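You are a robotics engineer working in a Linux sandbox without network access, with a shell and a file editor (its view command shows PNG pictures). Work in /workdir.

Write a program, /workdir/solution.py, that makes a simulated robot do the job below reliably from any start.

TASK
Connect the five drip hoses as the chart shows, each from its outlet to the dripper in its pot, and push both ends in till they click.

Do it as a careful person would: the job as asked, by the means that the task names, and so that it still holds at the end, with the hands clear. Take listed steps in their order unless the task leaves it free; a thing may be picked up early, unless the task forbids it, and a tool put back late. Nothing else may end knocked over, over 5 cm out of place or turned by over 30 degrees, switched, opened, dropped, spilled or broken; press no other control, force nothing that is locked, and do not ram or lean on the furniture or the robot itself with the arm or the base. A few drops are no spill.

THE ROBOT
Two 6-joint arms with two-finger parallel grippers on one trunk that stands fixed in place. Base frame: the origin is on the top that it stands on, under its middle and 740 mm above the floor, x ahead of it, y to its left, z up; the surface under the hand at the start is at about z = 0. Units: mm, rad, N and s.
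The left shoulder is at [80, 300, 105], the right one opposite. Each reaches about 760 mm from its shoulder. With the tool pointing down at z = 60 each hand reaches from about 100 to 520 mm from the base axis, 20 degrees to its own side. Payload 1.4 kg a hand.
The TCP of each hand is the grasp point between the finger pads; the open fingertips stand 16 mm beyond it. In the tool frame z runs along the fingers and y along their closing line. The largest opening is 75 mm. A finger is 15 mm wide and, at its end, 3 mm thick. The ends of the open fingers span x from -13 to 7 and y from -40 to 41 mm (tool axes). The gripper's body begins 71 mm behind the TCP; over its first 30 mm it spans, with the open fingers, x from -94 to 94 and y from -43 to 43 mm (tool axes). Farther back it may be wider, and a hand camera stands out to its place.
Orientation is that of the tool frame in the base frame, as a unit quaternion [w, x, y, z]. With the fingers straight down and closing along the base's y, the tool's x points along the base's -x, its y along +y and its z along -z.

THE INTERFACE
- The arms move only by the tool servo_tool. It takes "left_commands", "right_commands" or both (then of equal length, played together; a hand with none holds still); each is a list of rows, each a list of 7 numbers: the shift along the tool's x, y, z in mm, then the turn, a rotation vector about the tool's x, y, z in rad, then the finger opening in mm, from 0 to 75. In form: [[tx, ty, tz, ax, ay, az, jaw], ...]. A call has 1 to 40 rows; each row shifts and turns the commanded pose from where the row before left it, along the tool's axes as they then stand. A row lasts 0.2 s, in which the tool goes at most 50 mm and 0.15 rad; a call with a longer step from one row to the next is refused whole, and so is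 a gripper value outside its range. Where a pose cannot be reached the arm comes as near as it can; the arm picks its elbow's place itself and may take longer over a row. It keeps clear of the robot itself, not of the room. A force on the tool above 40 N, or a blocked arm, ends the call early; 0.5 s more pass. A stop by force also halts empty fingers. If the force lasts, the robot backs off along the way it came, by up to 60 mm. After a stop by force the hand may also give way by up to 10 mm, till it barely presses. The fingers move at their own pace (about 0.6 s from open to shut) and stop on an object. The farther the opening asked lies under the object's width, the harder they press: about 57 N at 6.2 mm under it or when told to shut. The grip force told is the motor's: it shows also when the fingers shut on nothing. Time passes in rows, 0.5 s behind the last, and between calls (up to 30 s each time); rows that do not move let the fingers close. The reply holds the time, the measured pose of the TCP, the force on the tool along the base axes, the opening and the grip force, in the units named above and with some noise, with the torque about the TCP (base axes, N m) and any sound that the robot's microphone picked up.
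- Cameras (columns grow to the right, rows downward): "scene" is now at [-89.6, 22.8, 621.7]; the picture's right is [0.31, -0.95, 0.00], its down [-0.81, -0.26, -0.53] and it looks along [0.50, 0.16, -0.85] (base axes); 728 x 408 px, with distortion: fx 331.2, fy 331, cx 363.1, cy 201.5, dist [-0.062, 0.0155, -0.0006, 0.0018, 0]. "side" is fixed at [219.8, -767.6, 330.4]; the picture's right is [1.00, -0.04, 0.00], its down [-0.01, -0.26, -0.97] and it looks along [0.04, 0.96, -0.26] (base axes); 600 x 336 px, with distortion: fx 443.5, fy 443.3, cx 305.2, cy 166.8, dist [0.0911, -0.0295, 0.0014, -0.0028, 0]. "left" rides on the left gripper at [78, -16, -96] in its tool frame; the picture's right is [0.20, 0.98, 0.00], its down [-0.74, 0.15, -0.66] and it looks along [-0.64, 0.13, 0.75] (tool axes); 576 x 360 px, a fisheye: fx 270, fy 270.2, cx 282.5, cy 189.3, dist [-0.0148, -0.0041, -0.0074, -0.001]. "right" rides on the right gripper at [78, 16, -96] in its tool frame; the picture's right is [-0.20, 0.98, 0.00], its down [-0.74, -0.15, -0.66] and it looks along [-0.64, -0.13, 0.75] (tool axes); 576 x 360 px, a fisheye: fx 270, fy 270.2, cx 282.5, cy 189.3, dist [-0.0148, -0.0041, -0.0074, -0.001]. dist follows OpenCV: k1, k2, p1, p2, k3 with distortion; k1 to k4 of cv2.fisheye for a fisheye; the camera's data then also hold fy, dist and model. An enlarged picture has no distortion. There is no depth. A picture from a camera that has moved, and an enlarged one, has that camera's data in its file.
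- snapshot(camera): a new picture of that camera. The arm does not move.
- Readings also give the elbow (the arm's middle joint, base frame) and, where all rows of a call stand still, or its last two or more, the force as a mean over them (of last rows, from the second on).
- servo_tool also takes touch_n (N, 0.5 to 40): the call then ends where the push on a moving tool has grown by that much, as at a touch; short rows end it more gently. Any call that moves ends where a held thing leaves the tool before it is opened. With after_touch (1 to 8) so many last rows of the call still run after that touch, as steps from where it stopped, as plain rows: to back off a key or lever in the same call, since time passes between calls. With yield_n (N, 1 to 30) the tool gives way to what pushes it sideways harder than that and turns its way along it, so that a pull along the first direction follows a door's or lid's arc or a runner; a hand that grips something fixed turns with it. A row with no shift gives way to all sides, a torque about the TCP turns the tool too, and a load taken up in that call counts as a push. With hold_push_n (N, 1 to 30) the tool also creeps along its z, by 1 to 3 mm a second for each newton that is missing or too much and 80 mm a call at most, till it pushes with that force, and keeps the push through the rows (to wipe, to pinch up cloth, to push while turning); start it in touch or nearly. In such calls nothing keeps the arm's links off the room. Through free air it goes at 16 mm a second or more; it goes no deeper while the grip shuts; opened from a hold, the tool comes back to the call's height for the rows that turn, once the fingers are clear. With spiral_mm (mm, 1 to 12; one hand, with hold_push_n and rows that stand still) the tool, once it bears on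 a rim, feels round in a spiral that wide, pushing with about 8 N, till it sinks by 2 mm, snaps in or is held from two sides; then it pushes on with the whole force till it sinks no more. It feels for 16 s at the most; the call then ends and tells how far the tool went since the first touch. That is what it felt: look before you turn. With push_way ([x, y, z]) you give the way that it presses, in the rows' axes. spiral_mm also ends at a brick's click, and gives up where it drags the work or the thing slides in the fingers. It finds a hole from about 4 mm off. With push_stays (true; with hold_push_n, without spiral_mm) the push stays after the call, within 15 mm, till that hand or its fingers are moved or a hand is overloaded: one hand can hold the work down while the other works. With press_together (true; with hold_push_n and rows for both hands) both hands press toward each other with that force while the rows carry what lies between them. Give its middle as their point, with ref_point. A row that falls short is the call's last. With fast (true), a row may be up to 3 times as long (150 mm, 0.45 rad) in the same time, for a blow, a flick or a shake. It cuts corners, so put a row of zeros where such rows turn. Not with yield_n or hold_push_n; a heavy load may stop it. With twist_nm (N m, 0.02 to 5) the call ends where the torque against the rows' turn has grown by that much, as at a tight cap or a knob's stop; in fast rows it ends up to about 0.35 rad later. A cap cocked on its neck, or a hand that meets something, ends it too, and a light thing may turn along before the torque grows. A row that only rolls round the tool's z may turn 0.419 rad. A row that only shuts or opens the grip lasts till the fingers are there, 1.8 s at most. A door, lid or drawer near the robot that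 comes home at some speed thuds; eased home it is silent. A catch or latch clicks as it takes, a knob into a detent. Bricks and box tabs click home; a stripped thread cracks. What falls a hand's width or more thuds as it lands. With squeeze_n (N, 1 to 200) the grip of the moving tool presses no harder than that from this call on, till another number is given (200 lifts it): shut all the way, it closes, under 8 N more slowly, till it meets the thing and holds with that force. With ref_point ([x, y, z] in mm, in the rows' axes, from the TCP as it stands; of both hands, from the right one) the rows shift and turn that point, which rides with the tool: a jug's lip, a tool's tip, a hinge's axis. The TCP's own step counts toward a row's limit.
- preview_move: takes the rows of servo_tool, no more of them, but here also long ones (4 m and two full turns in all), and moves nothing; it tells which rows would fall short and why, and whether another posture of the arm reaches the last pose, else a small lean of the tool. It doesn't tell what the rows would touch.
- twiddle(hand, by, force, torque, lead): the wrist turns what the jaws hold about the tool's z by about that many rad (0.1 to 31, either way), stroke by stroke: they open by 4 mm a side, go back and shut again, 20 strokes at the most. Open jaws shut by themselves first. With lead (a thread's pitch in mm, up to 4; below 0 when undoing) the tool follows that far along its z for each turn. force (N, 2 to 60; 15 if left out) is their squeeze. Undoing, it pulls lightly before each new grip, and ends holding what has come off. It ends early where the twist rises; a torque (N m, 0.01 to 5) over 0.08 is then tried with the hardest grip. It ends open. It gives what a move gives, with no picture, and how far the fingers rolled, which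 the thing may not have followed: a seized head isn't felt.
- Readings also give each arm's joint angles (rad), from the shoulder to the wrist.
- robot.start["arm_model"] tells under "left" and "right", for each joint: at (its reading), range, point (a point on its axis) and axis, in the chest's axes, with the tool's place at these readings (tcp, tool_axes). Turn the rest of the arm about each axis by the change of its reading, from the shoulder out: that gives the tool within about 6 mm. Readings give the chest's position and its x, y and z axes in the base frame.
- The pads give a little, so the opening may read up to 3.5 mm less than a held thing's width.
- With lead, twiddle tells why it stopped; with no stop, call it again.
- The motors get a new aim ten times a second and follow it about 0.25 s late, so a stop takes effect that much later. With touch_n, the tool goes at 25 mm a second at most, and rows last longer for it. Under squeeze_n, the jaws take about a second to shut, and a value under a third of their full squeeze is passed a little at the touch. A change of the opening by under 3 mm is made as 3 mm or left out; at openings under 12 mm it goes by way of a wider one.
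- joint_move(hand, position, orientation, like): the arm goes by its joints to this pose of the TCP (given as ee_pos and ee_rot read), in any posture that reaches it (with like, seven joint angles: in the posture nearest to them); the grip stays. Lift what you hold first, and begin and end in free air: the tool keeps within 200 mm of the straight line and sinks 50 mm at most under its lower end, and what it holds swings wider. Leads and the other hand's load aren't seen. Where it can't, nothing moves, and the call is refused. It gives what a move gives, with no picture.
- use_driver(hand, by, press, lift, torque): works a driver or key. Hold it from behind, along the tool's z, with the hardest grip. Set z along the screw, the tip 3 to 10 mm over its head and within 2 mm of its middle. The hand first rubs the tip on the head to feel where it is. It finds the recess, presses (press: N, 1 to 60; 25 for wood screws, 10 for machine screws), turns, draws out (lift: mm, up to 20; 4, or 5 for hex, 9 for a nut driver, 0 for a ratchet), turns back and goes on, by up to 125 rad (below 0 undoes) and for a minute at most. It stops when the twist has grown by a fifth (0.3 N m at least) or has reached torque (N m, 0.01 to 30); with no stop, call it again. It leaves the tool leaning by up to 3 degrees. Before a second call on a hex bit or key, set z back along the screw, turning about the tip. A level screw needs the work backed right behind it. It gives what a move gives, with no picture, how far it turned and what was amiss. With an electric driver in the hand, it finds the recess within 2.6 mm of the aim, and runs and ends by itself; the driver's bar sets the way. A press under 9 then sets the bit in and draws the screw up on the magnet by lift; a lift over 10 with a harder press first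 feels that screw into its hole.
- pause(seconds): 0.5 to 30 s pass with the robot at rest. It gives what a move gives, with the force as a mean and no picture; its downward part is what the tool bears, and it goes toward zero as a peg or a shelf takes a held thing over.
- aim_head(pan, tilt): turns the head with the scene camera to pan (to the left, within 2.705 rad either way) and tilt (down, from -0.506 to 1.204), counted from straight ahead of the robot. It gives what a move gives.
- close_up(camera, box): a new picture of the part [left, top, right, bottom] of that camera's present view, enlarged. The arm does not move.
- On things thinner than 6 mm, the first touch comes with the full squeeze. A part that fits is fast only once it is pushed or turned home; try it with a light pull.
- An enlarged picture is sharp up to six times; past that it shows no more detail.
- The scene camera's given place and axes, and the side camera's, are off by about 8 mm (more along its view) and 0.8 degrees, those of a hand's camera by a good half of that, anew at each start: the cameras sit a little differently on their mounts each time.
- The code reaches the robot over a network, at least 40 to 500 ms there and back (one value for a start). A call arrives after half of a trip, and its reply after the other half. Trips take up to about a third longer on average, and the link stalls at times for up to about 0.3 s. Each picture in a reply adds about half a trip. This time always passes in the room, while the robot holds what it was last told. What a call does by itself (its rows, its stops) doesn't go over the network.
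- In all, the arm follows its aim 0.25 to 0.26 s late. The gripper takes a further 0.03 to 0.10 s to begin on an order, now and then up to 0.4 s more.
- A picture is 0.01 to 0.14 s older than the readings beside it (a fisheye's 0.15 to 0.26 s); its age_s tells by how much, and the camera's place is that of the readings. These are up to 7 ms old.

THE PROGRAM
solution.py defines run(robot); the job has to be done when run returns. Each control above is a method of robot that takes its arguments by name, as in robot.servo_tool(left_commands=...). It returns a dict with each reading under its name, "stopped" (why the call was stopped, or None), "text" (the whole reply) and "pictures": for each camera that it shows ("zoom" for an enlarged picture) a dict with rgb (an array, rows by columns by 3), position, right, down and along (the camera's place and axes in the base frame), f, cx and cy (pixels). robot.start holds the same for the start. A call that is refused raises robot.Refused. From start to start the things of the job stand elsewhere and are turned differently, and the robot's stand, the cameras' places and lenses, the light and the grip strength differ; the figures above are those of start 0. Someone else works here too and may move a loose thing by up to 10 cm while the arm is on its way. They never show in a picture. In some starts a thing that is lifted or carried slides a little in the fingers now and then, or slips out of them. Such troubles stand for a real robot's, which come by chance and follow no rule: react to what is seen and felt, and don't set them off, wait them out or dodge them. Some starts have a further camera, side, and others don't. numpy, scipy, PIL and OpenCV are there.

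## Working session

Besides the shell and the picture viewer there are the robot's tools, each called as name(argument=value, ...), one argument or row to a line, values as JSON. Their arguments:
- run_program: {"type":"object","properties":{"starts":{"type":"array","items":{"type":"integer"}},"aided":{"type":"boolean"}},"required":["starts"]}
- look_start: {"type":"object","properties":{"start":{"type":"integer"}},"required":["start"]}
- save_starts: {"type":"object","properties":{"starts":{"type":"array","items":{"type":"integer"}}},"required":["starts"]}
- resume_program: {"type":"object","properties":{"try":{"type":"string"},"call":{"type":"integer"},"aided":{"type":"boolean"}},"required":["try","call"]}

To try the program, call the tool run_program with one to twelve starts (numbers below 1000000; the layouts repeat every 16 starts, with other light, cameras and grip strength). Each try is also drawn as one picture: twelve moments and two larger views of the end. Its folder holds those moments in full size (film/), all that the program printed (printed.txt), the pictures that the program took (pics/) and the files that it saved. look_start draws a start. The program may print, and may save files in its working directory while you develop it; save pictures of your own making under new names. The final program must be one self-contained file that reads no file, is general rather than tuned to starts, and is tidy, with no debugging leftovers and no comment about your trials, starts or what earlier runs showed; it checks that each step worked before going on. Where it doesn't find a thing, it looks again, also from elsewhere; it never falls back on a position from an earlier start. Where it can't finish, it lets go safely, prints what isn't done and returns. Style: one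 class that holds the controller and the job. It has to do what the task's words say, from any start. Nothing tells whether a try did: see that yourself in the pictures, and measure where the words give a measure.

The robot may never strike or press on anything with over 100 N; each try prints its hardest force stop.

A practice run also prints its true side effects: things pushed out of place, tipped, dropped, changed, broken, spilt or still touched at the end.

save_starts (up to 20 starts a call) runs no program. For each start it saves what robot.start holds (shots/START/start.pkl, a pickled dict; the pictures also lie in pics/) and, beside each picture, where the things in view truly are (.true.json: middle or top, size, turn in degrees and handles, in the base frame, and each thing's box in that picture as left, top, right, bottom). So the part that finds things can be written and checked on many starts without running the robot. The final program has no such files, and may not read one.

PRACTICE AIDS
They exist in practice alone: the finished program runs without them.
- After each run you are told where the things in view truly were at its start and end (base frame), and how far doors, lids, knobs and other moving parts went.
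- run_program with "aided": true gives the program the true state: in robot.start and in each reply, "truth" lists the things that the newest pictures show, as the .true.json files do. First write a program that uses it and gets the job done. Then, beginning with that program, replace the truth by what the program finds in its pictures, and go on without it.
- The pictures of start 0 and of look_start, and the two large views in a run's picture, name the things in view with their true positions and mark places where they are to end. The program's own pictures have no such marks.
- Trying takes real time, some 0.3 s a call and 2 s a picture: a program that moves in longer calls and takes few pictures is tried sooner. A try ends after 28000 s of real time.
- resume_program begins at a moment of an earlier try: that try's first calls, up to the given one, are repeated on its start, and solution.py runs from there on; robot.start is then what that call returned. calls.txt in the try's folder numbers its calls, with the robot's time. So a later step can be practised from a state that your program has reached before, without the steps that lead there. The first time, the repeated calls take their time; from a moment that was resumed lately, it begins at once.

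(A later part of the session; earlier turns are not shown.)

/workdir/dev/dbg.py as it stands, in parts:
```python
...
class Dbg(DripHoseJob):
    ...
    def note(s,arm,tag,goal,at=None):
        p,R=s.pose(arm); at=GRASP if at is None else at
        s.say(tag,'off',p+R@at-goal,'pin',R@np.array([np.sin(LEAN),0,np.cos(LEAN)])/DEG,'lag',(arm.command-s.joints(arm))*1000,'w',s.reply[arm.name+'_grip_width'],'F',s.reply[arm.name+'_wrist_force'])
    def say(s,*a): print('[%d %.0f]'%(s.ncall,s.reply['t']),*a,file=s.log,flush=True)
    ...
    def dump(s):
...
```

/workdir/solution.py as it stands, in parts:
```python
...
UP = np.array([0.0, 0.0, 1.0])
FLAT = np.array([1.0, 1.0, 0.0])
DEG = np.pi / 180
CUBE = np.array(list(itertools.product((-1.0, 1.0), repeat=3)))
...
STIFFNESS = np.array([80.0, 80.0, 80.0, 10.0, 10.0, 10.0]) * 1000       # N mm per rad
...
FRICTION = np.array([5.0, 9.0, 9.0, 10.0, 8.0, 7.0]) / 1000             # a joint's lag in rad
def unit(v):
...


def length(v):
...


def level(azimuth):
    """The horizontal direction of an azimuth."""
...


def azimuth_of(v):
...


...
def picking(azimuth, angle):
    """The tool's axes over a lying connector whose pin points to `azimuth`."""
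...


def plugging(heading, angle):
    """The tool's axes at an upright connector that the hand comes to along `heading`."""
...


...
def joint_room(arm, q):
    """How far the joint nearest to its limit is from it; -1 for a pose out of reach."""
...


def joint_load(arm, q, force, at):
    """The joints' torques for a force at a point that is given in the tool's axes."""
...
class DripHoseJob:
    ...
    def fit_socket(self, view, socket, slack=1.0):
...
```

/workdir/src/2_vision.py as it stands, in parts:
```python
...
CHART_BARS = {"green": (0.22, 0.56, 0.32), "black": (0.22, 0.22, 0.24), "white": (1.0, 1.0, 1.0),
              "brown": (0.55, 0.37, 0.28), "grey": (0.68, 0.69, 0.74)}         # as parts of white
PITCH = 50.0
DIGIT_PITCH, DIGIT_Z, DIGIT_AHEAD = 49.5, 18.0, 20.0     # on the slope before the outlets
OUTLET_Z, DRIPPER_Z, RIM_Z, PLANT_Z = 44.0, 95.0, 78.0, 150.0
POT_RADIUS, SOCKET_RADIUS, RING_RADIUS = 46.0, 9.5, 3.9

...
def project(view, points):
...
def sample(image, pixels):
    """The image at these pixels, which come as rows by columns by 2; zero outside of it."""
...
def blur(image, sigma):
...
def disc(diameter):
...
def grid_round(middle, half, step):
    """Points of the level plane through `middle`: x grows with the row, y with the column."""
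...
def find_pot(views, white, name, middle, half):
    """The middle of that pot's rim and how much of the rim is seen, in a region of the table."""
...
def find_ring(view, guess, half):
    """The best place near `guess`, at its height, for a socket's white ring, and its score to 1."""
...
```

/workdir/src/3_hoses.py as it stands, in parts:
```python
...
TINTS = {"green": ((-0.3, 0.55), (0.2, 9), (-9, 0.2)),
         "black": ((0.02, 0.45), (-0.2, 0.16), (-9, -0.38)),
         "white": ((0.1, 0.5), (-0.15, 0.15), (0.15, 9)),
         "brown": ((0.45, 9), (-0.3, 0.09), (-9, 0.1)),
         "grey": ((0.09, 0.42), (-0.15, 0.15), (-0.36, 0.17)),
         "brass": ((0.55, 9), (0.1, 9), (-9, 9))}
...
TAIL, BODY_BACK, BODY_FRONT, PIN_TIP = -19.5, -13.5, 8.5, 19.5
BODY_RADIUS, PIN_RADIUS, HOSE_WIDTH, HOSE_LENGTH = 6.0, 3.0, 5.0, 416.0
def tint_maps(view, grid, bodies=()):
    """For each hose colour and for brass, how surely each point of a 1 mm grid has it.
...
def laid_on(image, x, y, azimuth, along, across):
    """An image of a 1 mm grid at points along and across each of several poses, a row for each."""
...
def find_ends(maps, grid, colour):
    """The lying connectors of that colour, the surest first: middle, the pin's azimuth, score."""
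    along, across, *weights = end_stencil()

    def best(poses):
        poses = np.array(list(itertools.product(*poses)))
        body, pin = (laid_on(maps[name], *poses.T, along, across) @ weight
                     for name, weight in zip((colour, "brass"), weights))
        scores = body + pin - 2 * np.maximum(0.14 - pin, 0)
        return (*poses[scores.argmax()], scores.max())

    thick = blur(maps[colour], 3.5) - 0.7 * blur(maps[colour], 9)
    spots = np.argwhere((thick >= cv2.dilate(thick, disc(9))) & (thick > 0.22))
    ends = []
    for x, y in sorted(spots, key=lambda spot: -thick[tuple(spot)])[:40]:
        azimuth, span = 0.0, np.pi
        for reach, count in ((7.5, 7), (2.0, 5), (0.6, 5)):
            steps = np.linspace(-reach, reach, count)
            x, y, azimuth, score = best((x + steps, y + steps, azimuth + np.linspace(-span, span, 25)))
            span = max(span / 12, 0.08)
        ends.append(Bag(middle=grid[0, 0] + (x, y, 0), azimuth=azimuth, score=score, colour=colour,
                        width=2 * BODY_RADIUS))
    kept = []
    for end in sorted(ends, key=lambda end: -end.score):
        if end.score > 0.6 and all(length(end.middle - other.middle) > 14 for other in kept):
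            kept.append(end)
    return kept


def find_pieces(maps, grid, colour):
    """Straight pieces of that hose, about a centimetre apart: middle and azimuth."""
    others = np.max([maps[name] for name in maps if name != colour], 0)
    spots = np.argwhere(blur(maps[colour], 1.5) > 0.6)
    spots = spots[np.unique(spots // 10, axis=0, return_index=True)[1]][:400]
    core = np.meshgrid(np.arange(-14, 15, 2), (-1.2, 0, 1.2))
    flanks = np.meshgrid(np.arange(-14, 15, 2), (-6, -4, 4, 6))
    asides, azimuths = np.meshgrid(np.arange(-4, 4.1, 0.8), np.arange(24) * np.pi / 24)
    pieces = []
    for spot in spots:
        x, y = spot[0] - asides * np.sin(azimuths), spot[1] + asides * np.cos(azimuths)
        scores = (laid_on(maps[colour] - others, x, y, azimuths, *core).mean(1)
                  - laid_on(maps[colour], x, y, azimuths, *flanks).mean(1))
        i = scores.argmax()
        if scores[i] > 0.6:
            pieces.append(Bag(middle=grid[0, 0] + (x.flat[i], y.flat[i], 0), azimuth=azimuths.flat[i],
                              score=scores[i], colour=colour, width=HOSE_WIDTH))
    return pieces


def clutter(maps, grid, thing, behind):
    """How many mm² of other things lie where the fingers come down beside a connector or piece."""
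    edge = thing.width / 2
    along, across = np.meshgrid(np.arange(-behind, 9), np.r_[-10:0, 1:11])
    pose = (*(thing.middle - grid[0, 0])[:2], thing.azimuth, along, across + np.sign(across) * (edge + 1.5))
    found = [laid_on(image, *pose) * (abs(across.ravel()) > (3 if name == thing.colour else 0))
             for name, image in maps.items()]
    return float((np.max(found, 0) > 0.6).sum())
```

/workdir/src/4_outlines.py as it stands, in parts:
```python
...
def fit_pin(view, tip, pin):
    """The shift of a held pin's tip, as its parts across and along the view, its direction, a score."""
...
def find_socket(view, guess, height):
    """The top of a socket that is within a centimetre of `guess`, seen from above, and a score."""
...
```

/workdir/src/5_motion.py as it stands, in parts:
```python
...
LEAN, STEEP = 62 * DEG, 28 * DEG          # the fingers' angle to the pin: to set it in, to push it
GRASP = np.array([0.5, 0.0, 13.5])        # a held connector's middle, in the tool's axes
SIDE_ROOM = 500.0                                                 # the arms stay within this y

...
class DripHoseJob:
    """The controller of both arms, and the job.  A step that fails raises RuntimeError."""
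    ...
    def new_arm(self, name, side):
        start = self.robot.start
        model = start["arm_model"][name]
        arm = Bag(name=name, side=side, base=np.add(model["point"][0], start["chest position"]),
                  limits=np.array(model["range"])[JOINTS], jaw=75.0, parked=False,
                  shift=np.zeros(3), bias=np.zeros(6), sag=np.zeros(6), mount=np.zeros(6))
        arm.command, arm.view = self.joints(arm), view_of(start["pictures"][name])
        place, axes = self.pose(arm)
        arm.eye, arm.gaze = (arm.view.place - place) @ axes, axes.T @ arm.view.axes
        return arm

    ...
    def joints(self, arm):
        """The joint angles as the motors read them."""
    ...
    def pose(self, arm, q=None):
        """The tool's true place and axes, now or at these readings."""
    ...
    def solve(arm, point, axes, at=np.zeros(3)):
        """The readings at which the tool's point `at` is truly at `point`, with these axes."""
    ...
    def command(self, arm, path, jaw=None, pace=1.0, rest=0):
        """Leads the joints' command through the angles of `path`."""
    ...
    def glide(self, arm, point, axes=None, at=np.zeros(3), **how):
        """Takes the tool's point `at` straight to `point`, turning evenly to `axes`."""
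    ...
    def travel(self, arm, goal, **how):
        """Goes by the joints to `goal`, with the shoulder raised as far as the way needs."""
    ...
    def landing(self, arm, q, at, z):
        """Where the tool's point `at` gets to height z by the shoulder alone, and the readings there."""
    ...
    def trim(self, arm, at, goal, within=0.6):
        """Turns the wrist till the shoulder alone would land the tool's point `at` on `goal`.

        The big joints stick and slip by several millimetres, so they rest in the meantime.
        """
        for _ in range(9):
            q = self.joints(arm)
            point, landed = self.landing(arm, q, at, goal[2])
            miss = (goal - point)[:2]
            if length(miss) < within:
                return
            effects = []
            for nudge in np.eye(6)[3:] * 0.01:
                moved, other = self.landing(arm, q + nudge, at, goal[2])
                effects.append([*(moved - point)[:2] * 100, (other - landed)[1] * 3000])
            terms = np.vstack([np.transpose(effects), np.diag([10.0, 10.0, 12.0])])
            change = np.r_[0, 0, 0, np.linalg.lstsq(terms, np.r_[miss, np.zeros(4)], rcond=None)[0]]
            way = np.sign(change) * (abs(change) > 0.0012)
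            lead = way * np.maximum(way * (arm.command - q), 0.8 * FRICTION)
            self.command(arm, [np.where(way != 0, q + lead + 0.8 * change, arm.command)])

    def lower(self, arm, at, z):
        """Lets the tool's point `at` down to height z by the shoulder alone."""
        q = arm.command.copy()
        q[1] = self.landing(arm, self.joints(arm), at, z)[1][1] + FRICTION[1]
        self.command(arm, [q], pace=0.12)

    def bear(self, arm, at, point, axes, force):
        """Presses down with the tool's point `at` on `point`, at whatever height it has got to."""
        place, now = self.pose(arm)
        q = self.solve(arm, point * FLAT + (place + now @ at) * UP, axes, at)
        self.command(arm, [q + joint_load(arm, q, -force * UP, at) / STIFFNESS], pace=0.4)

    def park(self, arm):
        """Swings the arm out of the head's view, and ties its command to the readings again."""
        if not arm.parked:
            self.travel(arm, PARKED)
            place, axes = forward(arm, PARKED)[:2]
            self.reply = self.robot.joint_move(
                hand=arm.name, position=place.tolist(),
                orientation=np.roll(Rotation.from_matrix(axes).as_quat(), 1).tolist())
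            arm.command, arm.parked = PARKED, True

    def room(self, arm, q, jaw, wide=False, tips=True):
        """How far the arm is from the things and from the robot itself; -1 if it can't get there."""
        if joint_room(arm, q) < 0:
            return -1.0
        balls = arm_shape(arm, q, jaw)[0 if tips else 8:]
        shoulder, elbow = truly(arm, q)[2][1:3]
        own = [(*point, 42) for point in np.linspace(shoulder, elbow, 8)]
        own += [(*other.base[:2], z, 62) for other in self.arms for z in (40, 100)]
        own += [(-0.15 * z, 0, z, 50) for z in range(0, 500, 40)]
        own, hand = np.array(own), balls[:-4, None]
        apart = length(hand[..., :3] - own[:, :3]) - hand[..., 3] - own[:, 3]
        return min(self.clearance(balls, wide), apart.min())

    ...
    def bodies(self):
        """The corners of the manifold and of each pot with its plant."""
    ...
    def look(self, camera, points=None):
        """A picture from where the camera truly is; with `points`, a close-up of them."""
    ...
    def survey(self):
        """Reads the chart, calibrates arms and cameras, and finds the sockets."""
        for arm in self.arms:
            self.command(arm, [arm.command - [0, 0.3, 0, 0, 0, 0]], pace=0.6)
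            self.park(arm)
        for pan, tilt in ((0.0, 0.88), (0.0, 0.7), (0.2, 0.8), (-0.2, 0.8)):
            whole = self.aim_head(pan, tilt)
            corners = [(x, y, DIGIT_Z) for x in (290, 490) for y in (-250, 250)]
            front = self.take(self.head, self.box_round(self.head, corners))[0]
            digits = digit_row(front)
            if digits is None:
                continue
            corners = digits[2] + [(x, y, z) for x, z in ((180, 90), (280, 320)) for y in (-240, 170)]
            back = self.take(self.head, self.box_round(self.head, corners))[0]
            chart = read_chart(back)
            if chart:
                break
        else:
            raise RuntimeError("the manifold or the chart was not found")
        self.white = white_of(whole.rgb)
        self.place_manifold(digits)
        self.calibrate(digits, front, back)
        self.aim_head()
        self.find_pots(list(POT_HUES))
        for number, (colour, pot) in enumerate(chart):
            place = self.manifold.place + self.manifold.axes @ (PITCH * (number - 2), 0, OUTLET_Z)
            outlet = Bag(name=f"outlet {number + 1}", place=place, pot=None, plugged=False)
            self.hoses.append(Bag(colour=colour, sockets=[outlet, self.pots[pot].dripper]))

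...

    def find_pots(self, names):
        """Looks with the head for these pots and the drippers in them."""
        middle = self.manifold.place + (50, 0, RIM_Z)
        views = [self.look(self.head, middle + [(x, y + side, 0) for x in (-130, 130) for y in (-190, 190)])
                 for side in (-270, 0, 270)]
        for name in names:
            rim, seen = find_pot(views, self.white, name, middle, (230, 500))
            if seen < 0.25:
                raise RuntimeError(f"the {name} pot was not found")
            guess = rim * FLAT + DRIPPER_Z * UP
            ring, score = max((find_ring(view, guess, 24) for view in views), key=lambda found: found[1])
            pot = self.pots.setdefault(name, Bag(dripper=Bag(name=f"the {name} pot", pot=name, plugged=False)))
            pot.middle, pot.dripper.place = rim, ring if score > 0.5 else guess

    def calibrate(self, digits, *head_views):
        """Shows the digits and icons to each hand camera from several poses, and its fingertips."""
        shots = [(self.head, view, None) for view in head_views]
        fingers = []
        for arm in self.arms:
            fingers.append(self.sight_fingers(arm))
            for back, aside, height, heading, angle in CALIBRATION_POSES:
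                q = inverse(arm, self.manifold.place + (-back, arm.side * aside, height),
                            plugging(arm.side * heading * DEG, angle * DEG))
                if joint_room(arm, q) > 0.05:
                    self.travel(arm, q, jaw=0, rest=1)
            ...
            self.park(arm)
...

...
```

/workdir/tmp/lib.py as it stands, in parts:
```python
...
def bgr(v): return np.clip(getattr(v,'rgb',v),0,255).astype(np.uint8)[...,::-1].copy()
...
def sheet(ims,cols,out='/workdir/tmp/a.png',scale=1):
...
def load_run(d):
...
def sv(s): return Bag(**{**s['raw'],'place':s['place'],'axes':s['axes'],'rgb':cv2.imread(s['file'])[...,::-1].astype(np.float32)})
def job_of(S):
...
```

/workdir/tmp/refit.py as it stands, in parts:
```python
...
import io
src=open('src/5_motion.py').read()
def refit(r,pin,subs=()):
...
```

View /workdir/tmp/a.png

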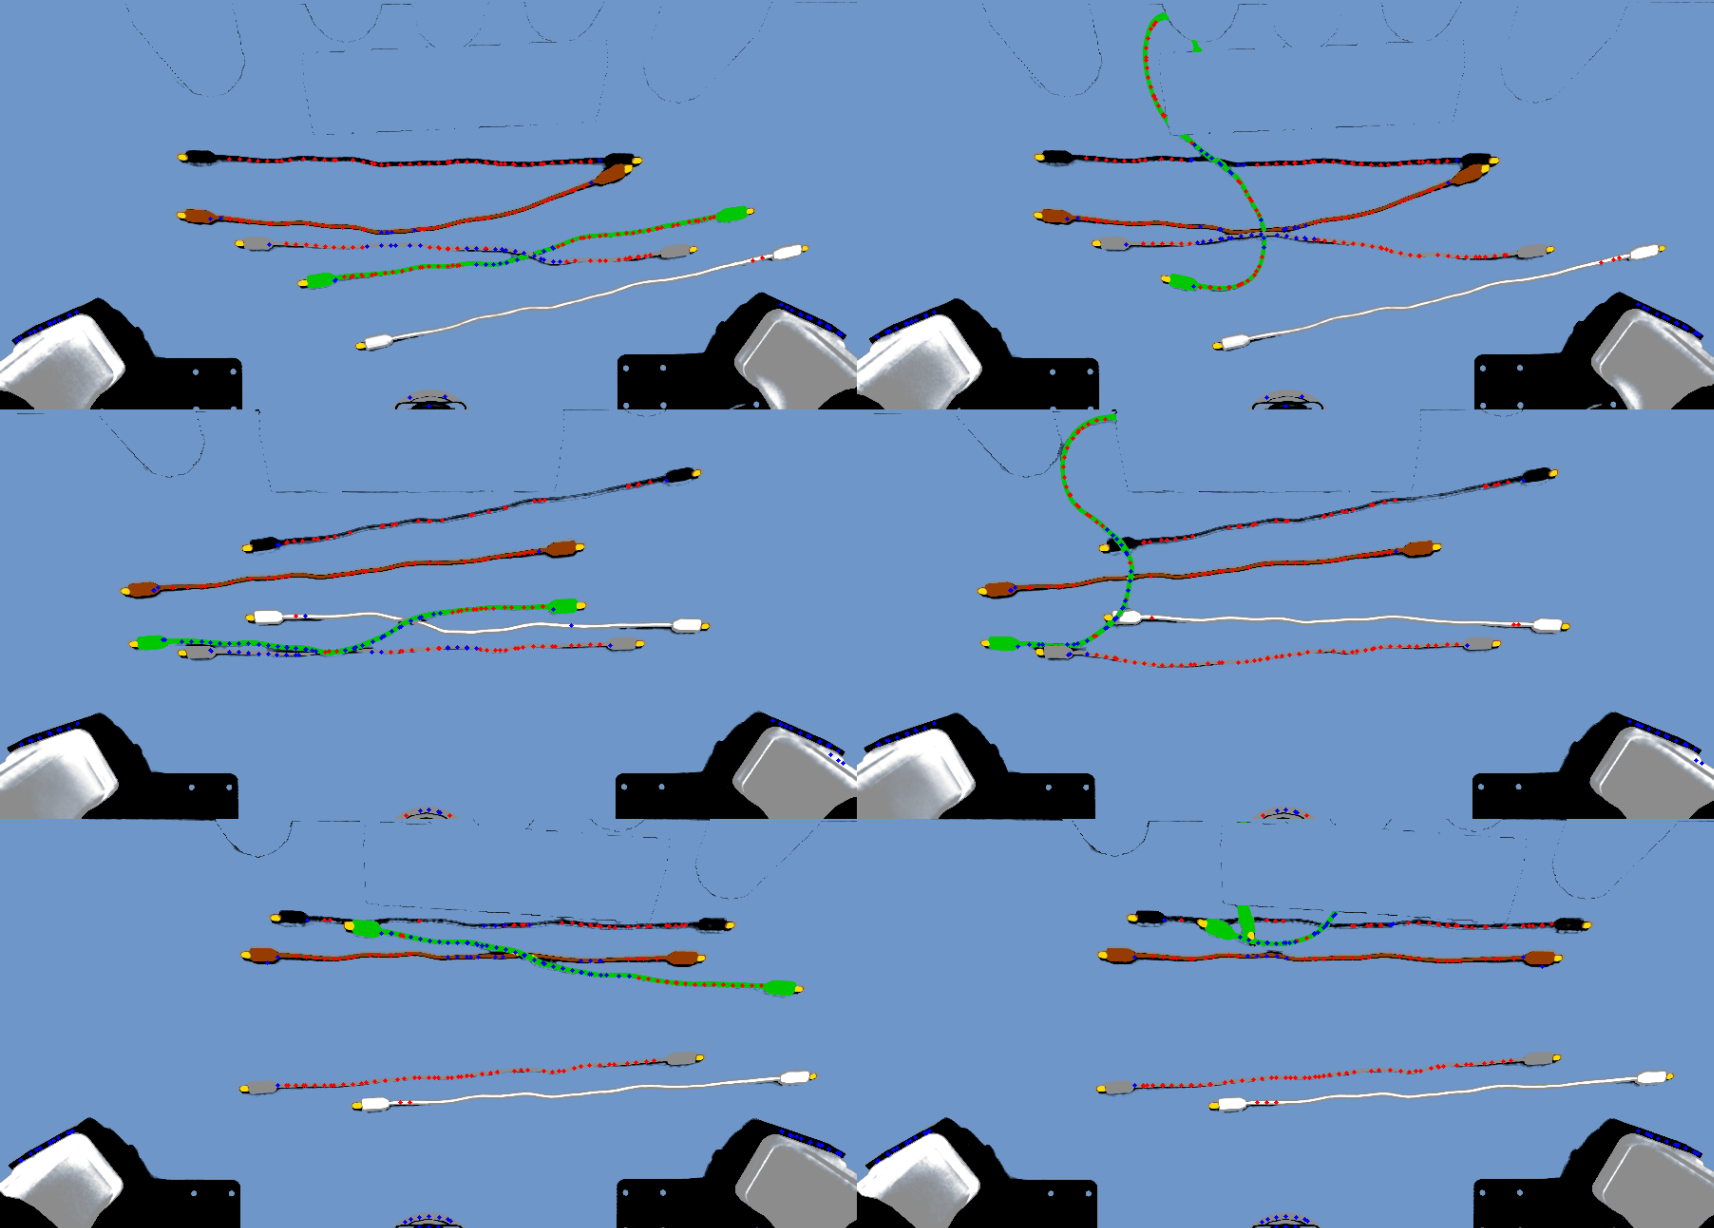

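```bash
cd /workdir && python3 - <<'E'
p='src/3_hoses.py'; s=open(p).read()
s=s.replace("    spots = np.argwhere((thick >= cv2.dilate(thick, disc(9))) & (thick > 0.22))\n","""    near_brass = cv2.dilate(blur(maps["brass"], 2.5), disc(49)) > 0.25
    spots = np.argwhere((thick >= cv2.dilate(thick, disc(9))) & (thick > 0.22) & near_brass)
""")
s=s.replace("blur(maps[colour], 1.5) > 0.6)","blur(maps[colour], 1.2) > 0.5)").replace("(-1.2, 0, 1.2))","(-0.6, 0.6))").replace("np.arange(-4, 4.1, 0.8), np.arange(24) * np.pi / 24","np.arange(-4, 4.1, 0.67), np.arange(36) * np.pi / 36").replace("if scores[i] > 0.6:\n            pieces","if scores[i] > 0.5:\n            pieces")
s=s.replace("laid_on(maps[colour] - others, x, y, azimuths, *core)","laid_on(alone, x, y, azimuths, *core)").replace("    others = np.max([maps[name] for name in maps if name != colour], 0)\n","    alone = maps[colour] - 0.5 * np.max([maps[name] for name in maps if name != colour], 0)\n")
s=s.replace('''    found = [laid_on(image, *pose) * (abs(across.ravel()) > (3 if name == thing.colour else 0))
''','''    fringe = (thing.colour, "black", "grey")              # blur and shadow have these tints
    found = [laid_on(image, *pose) * (abs(across.ravel()) > (3 if name in fringe else 0))
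''')
open(p,'w').write(s)

p='src/5_motion.py'; s=open(p).read()
a=s.index("    def bear(self"); b=s.index("    def park(self")
s=s[:a]+'''    def press(self, arm, q, at, forces):
        """Applies these forces in turn with the tool's point `at`, which rests at the readings q."""
        self.command(arm, [q + joint_load(arm, q, force, at) / STIFFNESS for force in forces], pace=0.6)

    def relax(self, arm):
        """Takes all push off the joints."""
        self.command(arm, [self.joints(arm)], pace=0.6)

'''+s[b:]
s=s.replace('''        q = arm.command.copy()
        q[1] = self.landing(arm, self.joints(arm), at, z)[1][1] + FRICTION[1]
        self.command(arm, [q], pace=0.12)
''','''        q = self.joints(arm)
        self.command(arm, [q])
        self.command(arm, [self.landing(arm, q, at, z)[1] + FRICTION * np.eye(6)[1]], pace=0.15)
''')
s=s.replace("for _ in range(9):\n            q = self.joints(arm)\n            point, landed","for _ in range(6):\n            q = self.joints(arm)\n            point, landed")
s=s.replace('''        if joint_room(arm, q) < 0:
            return -1.0
        balls''','''        if joint_room(arm, q) < (0 if wide else 0.05):
            return -1.0
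        balls''')
s=s.replace('''SIDE_ROOM = 500.0 ''','''JAW = 24.0                                # the opening round a connector
HOVER = 42.0                              # how high over a thing the hand takes its last look
TETHER = 310.0                            # how far from its plugged end a hose's free end may be laid
SIDE_ROOM = 500.0 ''')
s=s.replace("jaw=75.0, parked=False,","jaw=75.0, parked=False, held=None,")
s=s.replace('''            outlet = Bag(name=f"outlet {number + 1}", place=place, pot=None, plugged=False)
            self.hoses.append(Bag(colour=colour, sockets=[outlet, self.pots[pot].dripper]))''','''            outlet = Bag(name=f"outlet {number + 1}", place=place, height=OUTLET_HEIGHT, pot=None, plugged=False)
            self.hoses.append(Bag(colour=colour, sockets=[outlet, self.pots[pot].dripper], setbacks=0))''')
a=s.index("    def find_pots(self"); b=s.index("    def calibrate(self")
s=s[:a]+'''    def find_pots(self, names):
        """Looks with the head for these pots, first where they last stood, and for their drippers."""
        row = self.manifold.place + (50, 0, RIM_Z)
        views = []
        for name in names:
            seen, near = 0, []
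            if name in self.pots:
                near = [self.look(self.head, self.pots[name].middle + (110, 130, 0) * CUBE)]
                rim, seen = find_pot(near, self.white, name, self.pots[name].middle, 110)
            if seen < 0.45:
                near = views = views or [self.look(self.head, row + (0, y, 0) + (130, 190, 0) * CUBE)
                                         for y in (-270, 0, 270)]
                rim, seen = find_pot(views, self.white, name, row, (230, 500))
            if seen < 0.25:
                raise RuntimeError(f"the {name} pot was not found")
            guess = rim * FLAT + DRIPPER_Z * UP
            ring, score = max((find_ring(view, guess, 24) for view in near), key=lambda found: found[1])
            dripper = Bag(name=f"the {name} pot", height=DRIPPER_HEIGHT, pot=name, plugged=False)
            pot = self.pots.setdefault(name, Bag(dripper=dripper))
            pot.middle, pot.dripper.place = rim, ring if score > 0.5 else guess

'''+s[b:]
open(p,'w').write(s)
p='src/2_vision.py'; s=open(p).read()
s=s.replace("POT_RADIUS, SOCKET","OUTLET_HEIGHT, DRIPPER_HEIGHT = 10.0, 20.3\nPOT_RADIUS, SOCKET").replace("DIGIT_AHEAD = 49.5, 18.0, 20.0","DIGIT_AHEAD = 49.5, 18.0, 21.0")
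open(p,'w').write(s)
E
cat > src/6_job.py <<'E'
    def scan(self):
        """Maps the table with the head, and finds the connectors that lie on it."""
        for arm in self.arms:
            self.park(arm)
        grids = [grid_round(np.array([270, 245.5 * side, BODY_RADIUS]), (230, 245), 1.0) for side in (-1, 1)]
        halves = [tint_maps(self.look(self.head, [(x, side * y, 0) for x in (40, 480) for y in (-20, 470)]),
                            grid, self.bodies()) for side, grid in zip((-1, 1), grids)]
        self.grid = np.hstack(grids)
        self.maps = {name: np.hstack([half[name] for half in halves]) for name in TINTS}
        for hose in self.hoses:
            hose.open = [socket for socket in hose.sockets if not socket.plugged]
            found = find_ends(self.maps, self.grid, hose.colour)
            hose.ends = [end for end in found if end.score > 0.74][:len(hose.open)]
            for end in hose.ends:
                end.cluttered = clutter(self.maps, self.grid, end, 22) > 30
            self.say(hose.colour, [(*np.int32(e.middle[:2]).tolist(), round(e.azimuth / DEG), round(float(e.score), 2), int(clutter(self.maps, self.grid, e, 22))) for e in found])  #D

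    # ------------------------------------------------------------------ choosing the next step

    def can_take(self, arm, middle, azimuth, angle, margin=2.0):
        """Whether the hand has room to take, at this angle to it, what lies there."""
        return all(self.room(arm, self.solve(arm, middle + rise * UP, picking(azimuth, angle), GRASP),
                             JAW, tips=False) > margin for rise in (0, HOVER))

    def best_heading(self, arm, socket):
        """The heading along which this arm best plugs into the socket, or None."""
        plugged = [other.place for hose in self.hoses for other in hose.sockets if other.plugged]
        costs = {}
        for heading in np.arange(-70, 71, 10) * DEG:
            poses = [self.solve(arm, socket.place + (PIN_TIP + gap) * UP, plugging(heading, angle), GRASP)
                     for gap, angle in ((45, LEAN), (-7, LEAN), (-7, STEEP))]
            if min(joint_room(arm, q) for q in poses) < 0.08:
                continue
            room = min(self.room(arm, q, 12, tips=False) for q in poses)
            sight = socket.place - np.outer(np.arange(20, 160, 5), level(heading))
            beside = min((length((sight - place) * FLAT).min() for place in plugged), default=30)
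            if room > 2:
                costs[heading] = (abs(heading + arm.side * 0.2) + 0.08 * max(10 - room, 0)
                                  + 0.04 * max(22 - beside, 0))
        return min(costs, key=costs.get, default=None)

    def pluggers(self, hose):
        """Each arm that can plug into an open socket of this hose, with the socket and a heading."""
        ways = [(arm, socket, self.best_heading(arm, socket)) for arm in self.arms for socket in hose.open]
        return [way for way in ways if way[2] is not None]

    def next_plug(self):
        """The best hose, end, arm, socket and heading to plug as things lie, or None."""
        options = []
        for hose in self.hoses:
            ways = self.pluggers(hose)
            takes = [(end, *way) for end in hose.ends for way in ways
                     if self.can_take(way[0], end.middle, end.azimuth, LEAN)]
            for end, arm, socket, heading in takes:
                if end.cluttered:
                    continue
                cost = 2 * hose.setbacks - end.middle[0] / 1000
                if len(hose.open) == 2:
                    others = [other for other in hose.ends if other is not end]
                    follows = [other for other, _, second, _ in takes if other is not end and second is not socket]
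                    drag = max((length(other.middle - socket.place) - 340 for other in others), default=100)
                    cost += (1 + 1.5 * bool(socket.pot) + 2 * (not follows) + max(drag, 0) / 200
                             + any(other.cluttered for other in follows))
                options.append((cost, hose, end, arm, socket, heading))
        return min(options, key=lambda option: option[0])[1:] if options else None

    def handles(self, hose, end):
        """Where to take hold to move an end: by its connector, or else by a clear piece of hose."""
        if end and not end.cluttered:
            yield end
        pieces = [piece for piece in find_pieces(self.maps, self.grid, hose.colour)
                  if clutter(self.maps, self.grid, piece, 9) < 8]
        if end:
            pieces.sort(key=lambda piece: length(piece.middle - end.middle))
            for piece in pieces:
                away = end.middle - piece.middle
                if 32 < length(away) < 220:
                    piece.azimuth += np.pi * (level(piece.azimuth) @ away < 0)
                    yield piece

    def spots(self, hose, end, handle):
        """Places and azimuths to lay a connector at, by this handle; the best first."""
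        others = [other.middle for other in hose.ends if other is not end]
        fixed = [socket.place for socket in hose.sockets if socket.plugged]
        root = (fixed + others + [end.middle - HOSE_LENGTH * level(end.azimuth)])[0] * FLAT
        litter = np.max([self.maps[name] for name in CHART_BARS if name != hose.colour], 0)
        free = cv2.distanceTransform(np.uint8(blur(litter, 1.5) < 0.5), cv2.DIST_L2, 5)
        places = np.repeat(self.grid[70:340:15, 110:-110:15].reshape(-1, 3), 5, 0)
        bends = np.resize([0, -0.4, 0.4, -0.8, 0.8], len(places))
        azimuths = azimuth_of((places - root).T) + bends
        clear = laid_on(free, *(places - self.grid[0, 0]).T[:2], azimuths, [10, -10, -30, -50], [0] * 4).min(1)
        span = length(places - root)
        costs = (length(places - end.middle) / 150 + 2 * abs(bends) + 0.2 * np.maximum(32 - clear, 0)
                 + abs(span - (TETHER - 25 if fixed else HOSE_LENGTH)) / 60 + 100 * (bool(fixed) & (span > TETHER)))
        return [(places[i], azimuths[i]) for i in np.argsort(costs)[:500] if costs[i] < 100]

    def next_move(self):
        """An arm, a handle and its new pose that leave some connector ready to plug, or None."""
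        for hose in sorted(self.hoses, key=lambda hose: hose.setbacks + len(hose.open) / 3):
            ways = self.pluggers(hose)
            for end in sorted(hose.ends, key=lambda end: end.cluttered):
                for handle in itertools.islice(self.handles(hose, end), 12):
                    grips = [(arm, flip) for arm in self.arms for flip in (0, np.pi)
                             if self.can_take(arm, handle.middle, handle.azimuth + flip, np.pi / 2)]
                    for place, azimuth in self.spots(hose, end, handle) if grips else ():
                        if not any(all(self.can_take(arm, place, azimuth + off, LEAN, 7) for off in (0, -0.3, 0.3))
                                   for arm in self.arms if any(way[0] is arm for way in ways)):
                            continue
                        goal = place - length(end.middle - handle.middle) * level(azimuth)
                        for arm, flip in grips:
                            if self.can_take(arm, goal, azimuth + flip, np.pi / 2, 10):
                                return hose, arm, handle, flip, goal, azimuth
        return None

    # ------------------------------------------------------------------ picking up and laying down

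    def take_up(self, arm, thing, angle, flip=0.0):
        """Takes a lying connector or piece of hose, with the fingers at this angle to it."""
        finder = find_pieces if thing.width == HOSE_WIDTH else find_ends
        for _ in range(3):
            axes = picking(thing.azimuth + flip, angle)
            self.travel(arm, self.solve(arm, thing.middle + HOVER * UP, axes, GRASP), jaw=JAW, rest=1)
            grid = grid_round(thing.middle, 60, 1.0)
            self.tag = 'pick'  #D
            found = finder(tint_maps(self.look(arm), grid, self.bodies()), grid, thing.colour)
            if not found:
                raise RuntimeError(f"the {thing.colour} hose is not where it was")
            last, thing = thing, min(found, key=lambda other: length(other.middle - thing.middle))
            if finder is find_pieces:
                thing.azimuth += np.pi * (np.cos(thing.azimuth - last.azimuth) < 0)
            self.say('seen', thing.middle - last.middle, '%.1f %.2f' % ((thing.azimuth - last.azimuth) / DEG, thing.score))  #D
            if not self.can_take(arm, thing.middle, thing.azimuth + flip, angle, 0):
                raise RuntimeError(f"there is no room to take the {thing.colour} hose")
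            if length(thing.middle - last.middle) < 10 and np.cos(thing.azimuth - last.azimuth) > 0.98:
                break
        axes = picking(thing.azimuth + flip, angle)
        self.glide(arm, thing.middle + 14 * UP, axes, GRASP, pace=0.5)
        self.trim(arm, GRASP, thing.middle, 1.2)
        self.lower(arm, GRASP, 1.0 if angle == LEAN else -2.5)
        self.note(arm, 'down', thing.middle)  #D
        self.command(arm, [arm.command], jaw=0, rest=4)
        self.note(arm, 'shut', thing.middle)  #D
        width = self.reply[arm.name + "_grip_width"]
        if not thing.width - 2.5 < width < thing.width + (0.6 if angle == LEAN else 2.5):
            raise RuntimeError(f"the {thing.colour} hose was not taken cleanly")
        arm.held = Bag(place=thing.middle, axes=axes, width=width)
        self.glide(arm, thing.middle + 45 * UP, axes, GRASP, pace=0.6)
        self.check_grip(arm)

    def check_grip(self, arm):
        if self.reply[arm.name + "_grip_width"] < arm.held.width - 2.5:
            arm.held = None
            raise RuntimeError(f"the hose slipped out of the {arm.name} hand")

    def lay_down(self, arm, place, axes, approach=np.zeros(3)):
        """Lays what the hand holds on the table, coming from `approach` off the place."""
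        self.travel(arm, self.solve(arm, place + approach + 35 * UP, axes, GRASP), pace=0.7)
        self.glide(arm, place + 12 * UP, axes, GRASP, pace=0.6)
        self.lower(arm, GRASP, BODY_RADIUS - 1)
        arm.held = None
        self.command(arm, [arm.command], jaw=JAW, rest=2)
        self.glide(arm, place + 70 * UP, axes, GRASP)

    def move_end(self, arm, handle, flip, goal, azimuth):
        """Lays a hose's end elsewhere, drawing the last stretch so that what trails lies straight."""
        self.take_up(arm, handle, np.pi / 2, flip)
        axes = picking(azimuth + flip, np.pi / 2)
        approach = level(azimuth) * (30 if handle.width == HOSE_WIDTH else -50)
        if not self.can_take(arm, goal + approach, azimuth + flip, np.pi / 2):
            approach = np.zeros(3)
        self.lay_down(arm, goal, axes, approach)

    # ------------------------------------------------------------------ plugging in

    def sight(self, arm, socket=None, first=False):
        """Finds the held pin anew in a close-up, and the socket that it is over.

        Distances along the view come from sizes and are less sure, so they are averaged.
        """
        self.check_grip(arm)
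        held, (place, axes) = arm.held, self.pose(arm)
        tip, pin = place + axes @ held.tip, axes @ held.pin
        corners = [tip - 4 * pin + 14 * CUBE]
        if socket:
            corners.append(socket.place - 7 * UP + (20 if first else 14) * CUBE)
        view = self.look(arm, np.vstack(corners))
        across, along, pin, score = fit_pin(view, tip, pin)
        self.say('pin', across @ axes, along @ axes, '%.2f' % score)  #D
        if score < 0.33:
            raise RuntimeError("the pin is not to be seen in the fingers")
        slid = socket is None or length(across) > 0.8
        held.tip, held.pin = held.tip + (across + along * (1 if slid else 0.3)) @ axes, pin @ axes
        if socket:
            before = socket.place  #D
            if first:
                socket.place, score = find_socket(view, socket.place, socket.height)
            else:
                across, along, score = fit_socket(view, socket.place, socket.height)
                socket.place = socket.place + across + 0.6 * along
            self.say('socket', socket.place - before, '%.2f' % score)  #D
            if score < 0.3:
                raise RuntimeError(f"{socket.name} is not to be seen")

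    def set_in(self, arm, socket, heading):
        """Sets the held pin into the mouth of the socket, where it stands by itself."""
        held, axes, ahead = arm.held, plugging(heading, LEAN), level(heading)
        self.tag = 'set'  #D
        self.travel(arm, self.solve(arm, socket.place + 70 * UP - 60 * ahead, axes, held.tip))
        self.check_grip(arm)
        self.glide(arm, socket.place + 40 * UP, axes, held.tip, pace=0.6, rest=1)
        self.sight(arm, socket, first=True)
        for beyond in (-0.5, -0.5, -2.0, 1.0, -0.5, -3.5, 2.5, -0.5):
            self.glide(arm, socket.place + 10 * UP, axes, held.tip, pace=0.4, rest=1)
            for _ in range(3):
                self.sight(arm, socket)
                aim = socket.place + beyond * ahead
                miss = length(self.landing(arm, self.joints(arm), held.tip, aim[2])[0] - aim)
                self.trim(arm, held.tip, aim)
                if miss < 2.0:
                    break
            self.lower(arm, held.tip, socket.place[2] - 3)
            self.note(arm, 'lowered', socket.place, held.tip)  #D
            if self.work_in(arm, socket):
                return
        raise RuntimeError(f"the pin did not go into {socket.name}")

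    def work_in(self, arm, socket):
        """Circles lightly on the socket and then presses; tells whether the pin sank."""
        circling = [size * level(i * np.pi / 4) - 3 * UP for i, size in enumerate(np.linspace(0.8, 1.8, 14))]
        self.press(arm, self.joints(arm), arm.held.tip, circling + [-6 * UP, -10 * UP, -10 * UP])
        self.relax(arm)
        place, axes = self.pose(arm)
        self.note(arm, 'worked', socket.place, arm.held.tip)  #D
        return (place + axes @ arm.held.tip)[2] < socket.place[2] - 3.0

    def push_home(self, arm, socket, heading):
        """Grips the standing connector again, more from above, and pushes till it clicks."""
        place, axes = self.pose(arm)
        hold = place + axes @ arm.held.tip + (PIN_TIP + 4) * UP
        arm.held = None
        self.relax(arm)
        self.command(arm, [arm.command], jaw=JAW + 2, rest=2)
        self.glide(arm, hold, plugging(heading, STEEP), GRASP, pace=0.6)
        self.note(arm, 'pivoted', hold); self.tag = 'pivot'; self.look(arm, socket.place + 24 * CUBE)  #D
        self.command(arm, [arm.command], jaw=0, rest=4)
        if self.reply[arm.name + "_grip_width"] < 9:
            raise RuntimeError(f"the connector did not stay in {socket.name}")
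        q, clicks = self.joints(arm), self.clicks
        for force in range(14, 39, 4):
            self.press(arm, q, GRASP, [-force * UP])
            self.note(arm, 'push %d' % force, hold)  #D
            if self.clicks > clicks:
                socket.plugged = True
                return
        raise RuntimeError(f"the connector did not click into {socket.name}")

    def plug(self, arm, end, socket, heading):
        self.take_up(arm, end, LEAN)
        arm.held.pin = np.array([np.sin(LEAN), 0, np.cos(LEAN)])
        arm.held.tip = GRASP + PIN_TIP * arm.held.pin
        self.tag = 'hand'  #D
        self.sight(arm)
        self.set_in(arm, socket, heading)
        self.push_home(arm, socket, heading)

    def withdraw(self, arm):
        """Leaves the work: lays back what the hand holds, or else opens and backs away."""
        self.relax(arm)
        place, axes = self.pose(arm)
        back = -unit(axes[:, 2] * FLAT)
        upright = axes[2, 0] < 0
        if not arm.held:
            self.command(arm, [arm.command], jaw=JAW + 2, rest=2)
        if upright:
            if arm.held:
                self.glide(arm, place + 25 * UP, pace=0.5)
            self.glide(arm, place + 45 * back + 28 * UP, pace=0.6)
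            self.glide(arm, place + 110 * back + 70 * UP)
        else:
            self.glide(arm, place + 50 * UP, pace=0.6)
        if arm.held:
            self.lay_down(arm, arm.held.place, arm.held.axes)

    # ------------------------------------------------------------------ the job

    def step(self):
        """Plugs one end in, or lays one so that it can be plugged; False if neither can be done."""
        self.tag = 'table'  #D
        self.scan()
        plan = self.next_plug()
        if plan and plan[3].pot:
            self.find_pots([plan[3].pot])
            plan = self.next_plug()
        move = None if plan else self.next_move()
        if not plan and not move:
            return False
        hose, arm = (plan[0], plan[2]) if plan else move[:2]
        self.say('==', hose.colour, arm.name, *(('PLUG', plan[3].name, plan[1].middle, round(plan[4] / DEG)) if plan else ('MOVE', move[2].middle, move[2].width, move[4], round(move[5] / DEG))))  #D
        try:
            if plan:
                self.plug(arm, plan[1], *plan[3:])
            else:
                hose.setbacks += 0.3
                self.move_end(*move[1:])
        except RuntimeError as trouble:
            print(f"{hose.colour} hose: {trouble}")
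            self.say('FAIL', trouble)  #D
            hose.setbacks += 1
        self.withdraw(arm)
        return True

    def run(self):
        self.survey()
        self.dump()  #D
        for _ in range(30):
            if all(socket.plugged for hose in self.hoses for socket in hose.sockets) or not self.step():
                break
            self.dump()  #D
        self.tag = 'table'; self.scan(); self.tag = 'end'; self.look(self.head, self.manifold.place + (60, 0, 70) + (130, 300, 70) * CUBE)  #D
        for hose in self.hoses:
            for socket in hose.sockets:
                if not socket.plugged:
                    print(f"Not done: the {hose.colour} hose is not in {socket.name}.")
E
cat > dev/x7.py <<'E'
def run(robot):
    g=Dbg(robot)
    try: g.run()
    except Exception: g.say(traceback.format_exc()); print(traceback.format_exc()[-300:])
    g.dump()
E
python3 - <<'E'
p='dev/dbg.py'; s=open(p).read()
s=s.replace("'pin',R@np.array([np.sin(LEAN),0,np.cos(LEAN)])/DEG,'lag',(arm.command-s.joints(arm))*1000,","")
open(p,'w').write(s)
E
cat > dev/mk.sh <<'E'
#!/bin/bash
cd /workdir; if [ $# -gt 0 ]; then cat src/*.py dev/dbg.py "$@" > solution.py; else cat src/*.py | grep -v '#D$' > solution.py; fi; python3 -m py_compile solution.py
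E
cat > tmp/t.py <<'E'
exec(open('/workdir/tmp/lib.py').read())
DripHoseJob.say=lambda s,*a:None
for r in ('027_start109','028_start126','028_start167','024_start53'):
  S=load_run('runs/'+r); g=job_of(S); L=[s for s in S['shots'] if s['tag']=='table' and s['cam']=='scene' and s['zoom']]
  for h in g.hoses:
      h.setbacks=0
      for k in h.sockets: k.plugged=False
  V=[sv(L[1]),sv(L[0])]; g.park=lambda a:None; g.look=lambda *a:V.pop(0); t0=time.time(); g.scan(); t1=time.time()
  print(r,[(e.colour[:3],int(clutter(g.maps,g.grid,e,22))) for h in g.hoses for e in h.ends],[len(find_pieces(g.maps,g.grid,h.colour)) for h in g.hoses]); t1b=time.time()
  p=g.next_plug(); t2=time.time(); print('  ',p[0].colour,p[1].middle,p[2].name,p[3].name,round(p[4]/DEG),'%.1f %.1f'%(t1-t0,t2-t1b))
  for h in g.hoses[1::2]:
      h.setbacks=-1; t2=time.time(); m=g.next_move(); h.setbacks=0; print('   move',m[0].colour,m[1].name,m[2].middle,m[2].width,round(m[3]),m[4],round(m[5]/DEG),'%.1f'%(time.time()-t2))
E
python3 tmp/t.py
```

```text
027_start109 [('gre', 0), ('gre', 0), ('bla', 0), ('bla', 248), ('whi', 0), ('whi', 0), ('bro', 0), ('bro', 139), ('gre', 0), ('gre', 0)] [68, 94, 78, 65, 92]
   green [ 246.3 -325.     6. ] right outlet 1 10 1.5 0.5
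   move black left [305.3 246.1   6. ] 12.0 0 [305.  204.5   6. ] 67 0.2
   move brown left [243.  247.2   6. ] 12.0 0 [260.  159.5   6. ] 95 0.1
028_start126 [('gre', 15), ('gre', 0), ('bla', 0), ('bla', 0), ('whi', 0), ('whi', 0), ('bro', 0), ('bro', 0), ('gre', 140), ('gre', 76)] [62, 133, 75, 59, 113]
   black [ 401.7 -268.9    6. ] right outlet 2 10 1.6 0.5
   move black left [327.2 178.    6. ] 12.0 0 [350.  144.5   6. ] 74 0.1
   move brown left [280.7 306.    6. ] 12.0 0 [350.  279.5   6. ] 64 0.2
028_start167 [('gre', 13), ('gre', 0), ('bla', 0), ('bla', 0), ('whi', 0), ('whi', 0), ('bro', 0), ('bro', 0), ('gre', 0), ('gre', 0)] [69, 106, 79, 46, 130]
   brown [327.3 179.3   6. ] left outlet 4 -10 1.5 0.4
   move black left [366.7 147.9   6. ] 12.0 0 [290.  129.5   6. ] 76 0.2
   move brown left [327.3 179.3   6. ] 12.0 0 [275.  174.5   6. ] 96 0.1
024_start53 [('gre', 132), ('gre', 0), ('bla', 0), ('bla', 150), ('whi', 0), ('whi', 0), ('bro', 0), ('bro', 94), ('gre', 0), ('gre', 0)] [71, 72, 73, 58, 91]
   white [153.  183.8   6. ] left outlet 3 -10 1.6 0.5
   move black left [359.4 268.5   6. ] 12.0 0 [245.  219.5   6. ] 103 0.1
   move brown left [327.3 250.1   6. ] 12.0 0 [260.  219.5   6. ] 91 0.1
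```

```bash
cd /workdir && cat > tmp/t.py <<'E'
exec(open('/workdir/tmp/lib.py').read())
DripHoseJob.say=lambda s,*a:None
S=load_run('runs/028_start126'); g=job_of(S); L=[s for s in S['shots'] if s['tag']=='table' and s['cam']=='scene' and s['zoom']]
for h in g.hoses:
    for k in h.sockets: k.plugged=False
V=[sv(L[1]),sv(L[0])]; g.park=lambda a:None; g.look=lambda *a:V.pop(0); g.scan(); ims=[]
for e in g.hoses[4].ends:
    print(e.middle,e.azimuth/DEG,{n:clutter({n:g.maps[n]},g.grid,e,22) for n in g.maps}); gr=grid_round(e.middle,40,.25); v=sv(L[int(e.middle[1]<0)]); ims.append(bgr(sample(v.rgb,project(v,gr))))
    for n in ('grey','black'): ims.append(bgr(255*np.dstack([sample(g.maps[n],(gr-g.grid[0,0])[...,1::-1])]*3)))
sheet(ims,6,scale=.8)
E
python3 tmp/t.py
```

```text
[215.  246.1   6. ] 91.25 {'green': 140.0, 'black': 0.0, 'white': 0.0, 'brown': 0.0, 'grey': 0.0, 'brass': 0.0}
[ 224.6 -209.2    6. ] -89.4442250926356 {'green': 0.0, 'black': 11.0, 'white': 5.0, 'brown': 0.0, 'grey': 60.0, 'brass': 0.0}
```

View /workdir/tmp/a.png

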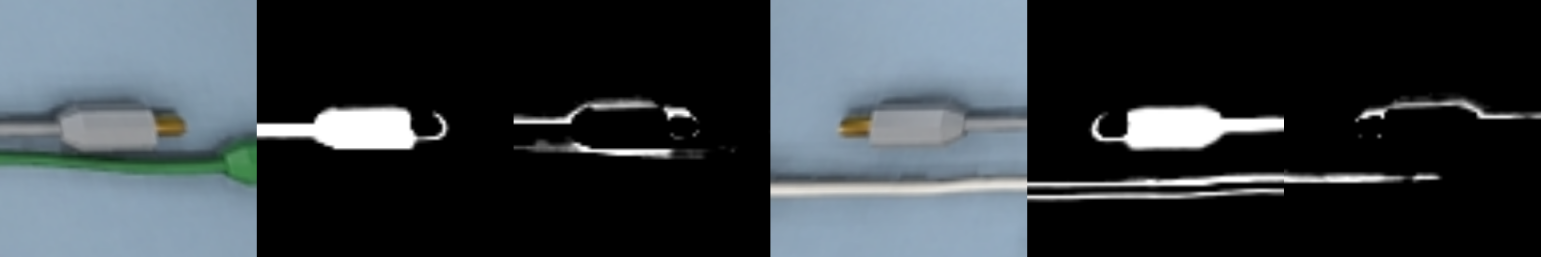

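```bash
cd /workdir && sed -i 's/np.r_\[-10:0, 1:11\]/np.r_[-8:0, 1:9]/' src/3_hoses.py && bash dev/mk.sh dev/x7.py && cat > tmp/sum.sh <<'E'
#!/bin/bash
# short summary of runs matching $1
for r in /workdir/runs/$1*; do echo "## $(basename $r)"; python3 - $r/log.txt <<'P'
import sys,re
out=''
for l in open(sys.argv[1]):
    m=re.match(r'\[(\d+) (\d+)\] (.*)',l)
    if not m: out+='\n'+l.rstrip()[:150]; continue
    t=re.sub(r' +',' ',m[3])
    if t.startswith('=='): out+='\n[%s %s] %s |'%(m[1],m[2],re.sub(r'\.\d* ?',' ',t[3:]).replace(' 6 ]',']').replace('PLUG ',''))
    elif t.startswith('worked'): out+=' w'+re.findall(r'-?[\d.]+',t)[2]
    elif t.startswith('push'): last=t.split()[1]
    elif t.startswith('!!') and 'None snap' in t: out+=' SNAP@'+str(int(last)+4 if 'last' in dir() else 14); last=10
    elif t.startswith(('FAIL','!!','Trace','NOTE')): out+=' [%s] '%m[1]+t[:110]
print(out[1:], '\nend',m[1] if m else '',m[2] if m else '')
P
done
E
chmod +x tmp/sum.sh
```

```text
(no output)
```

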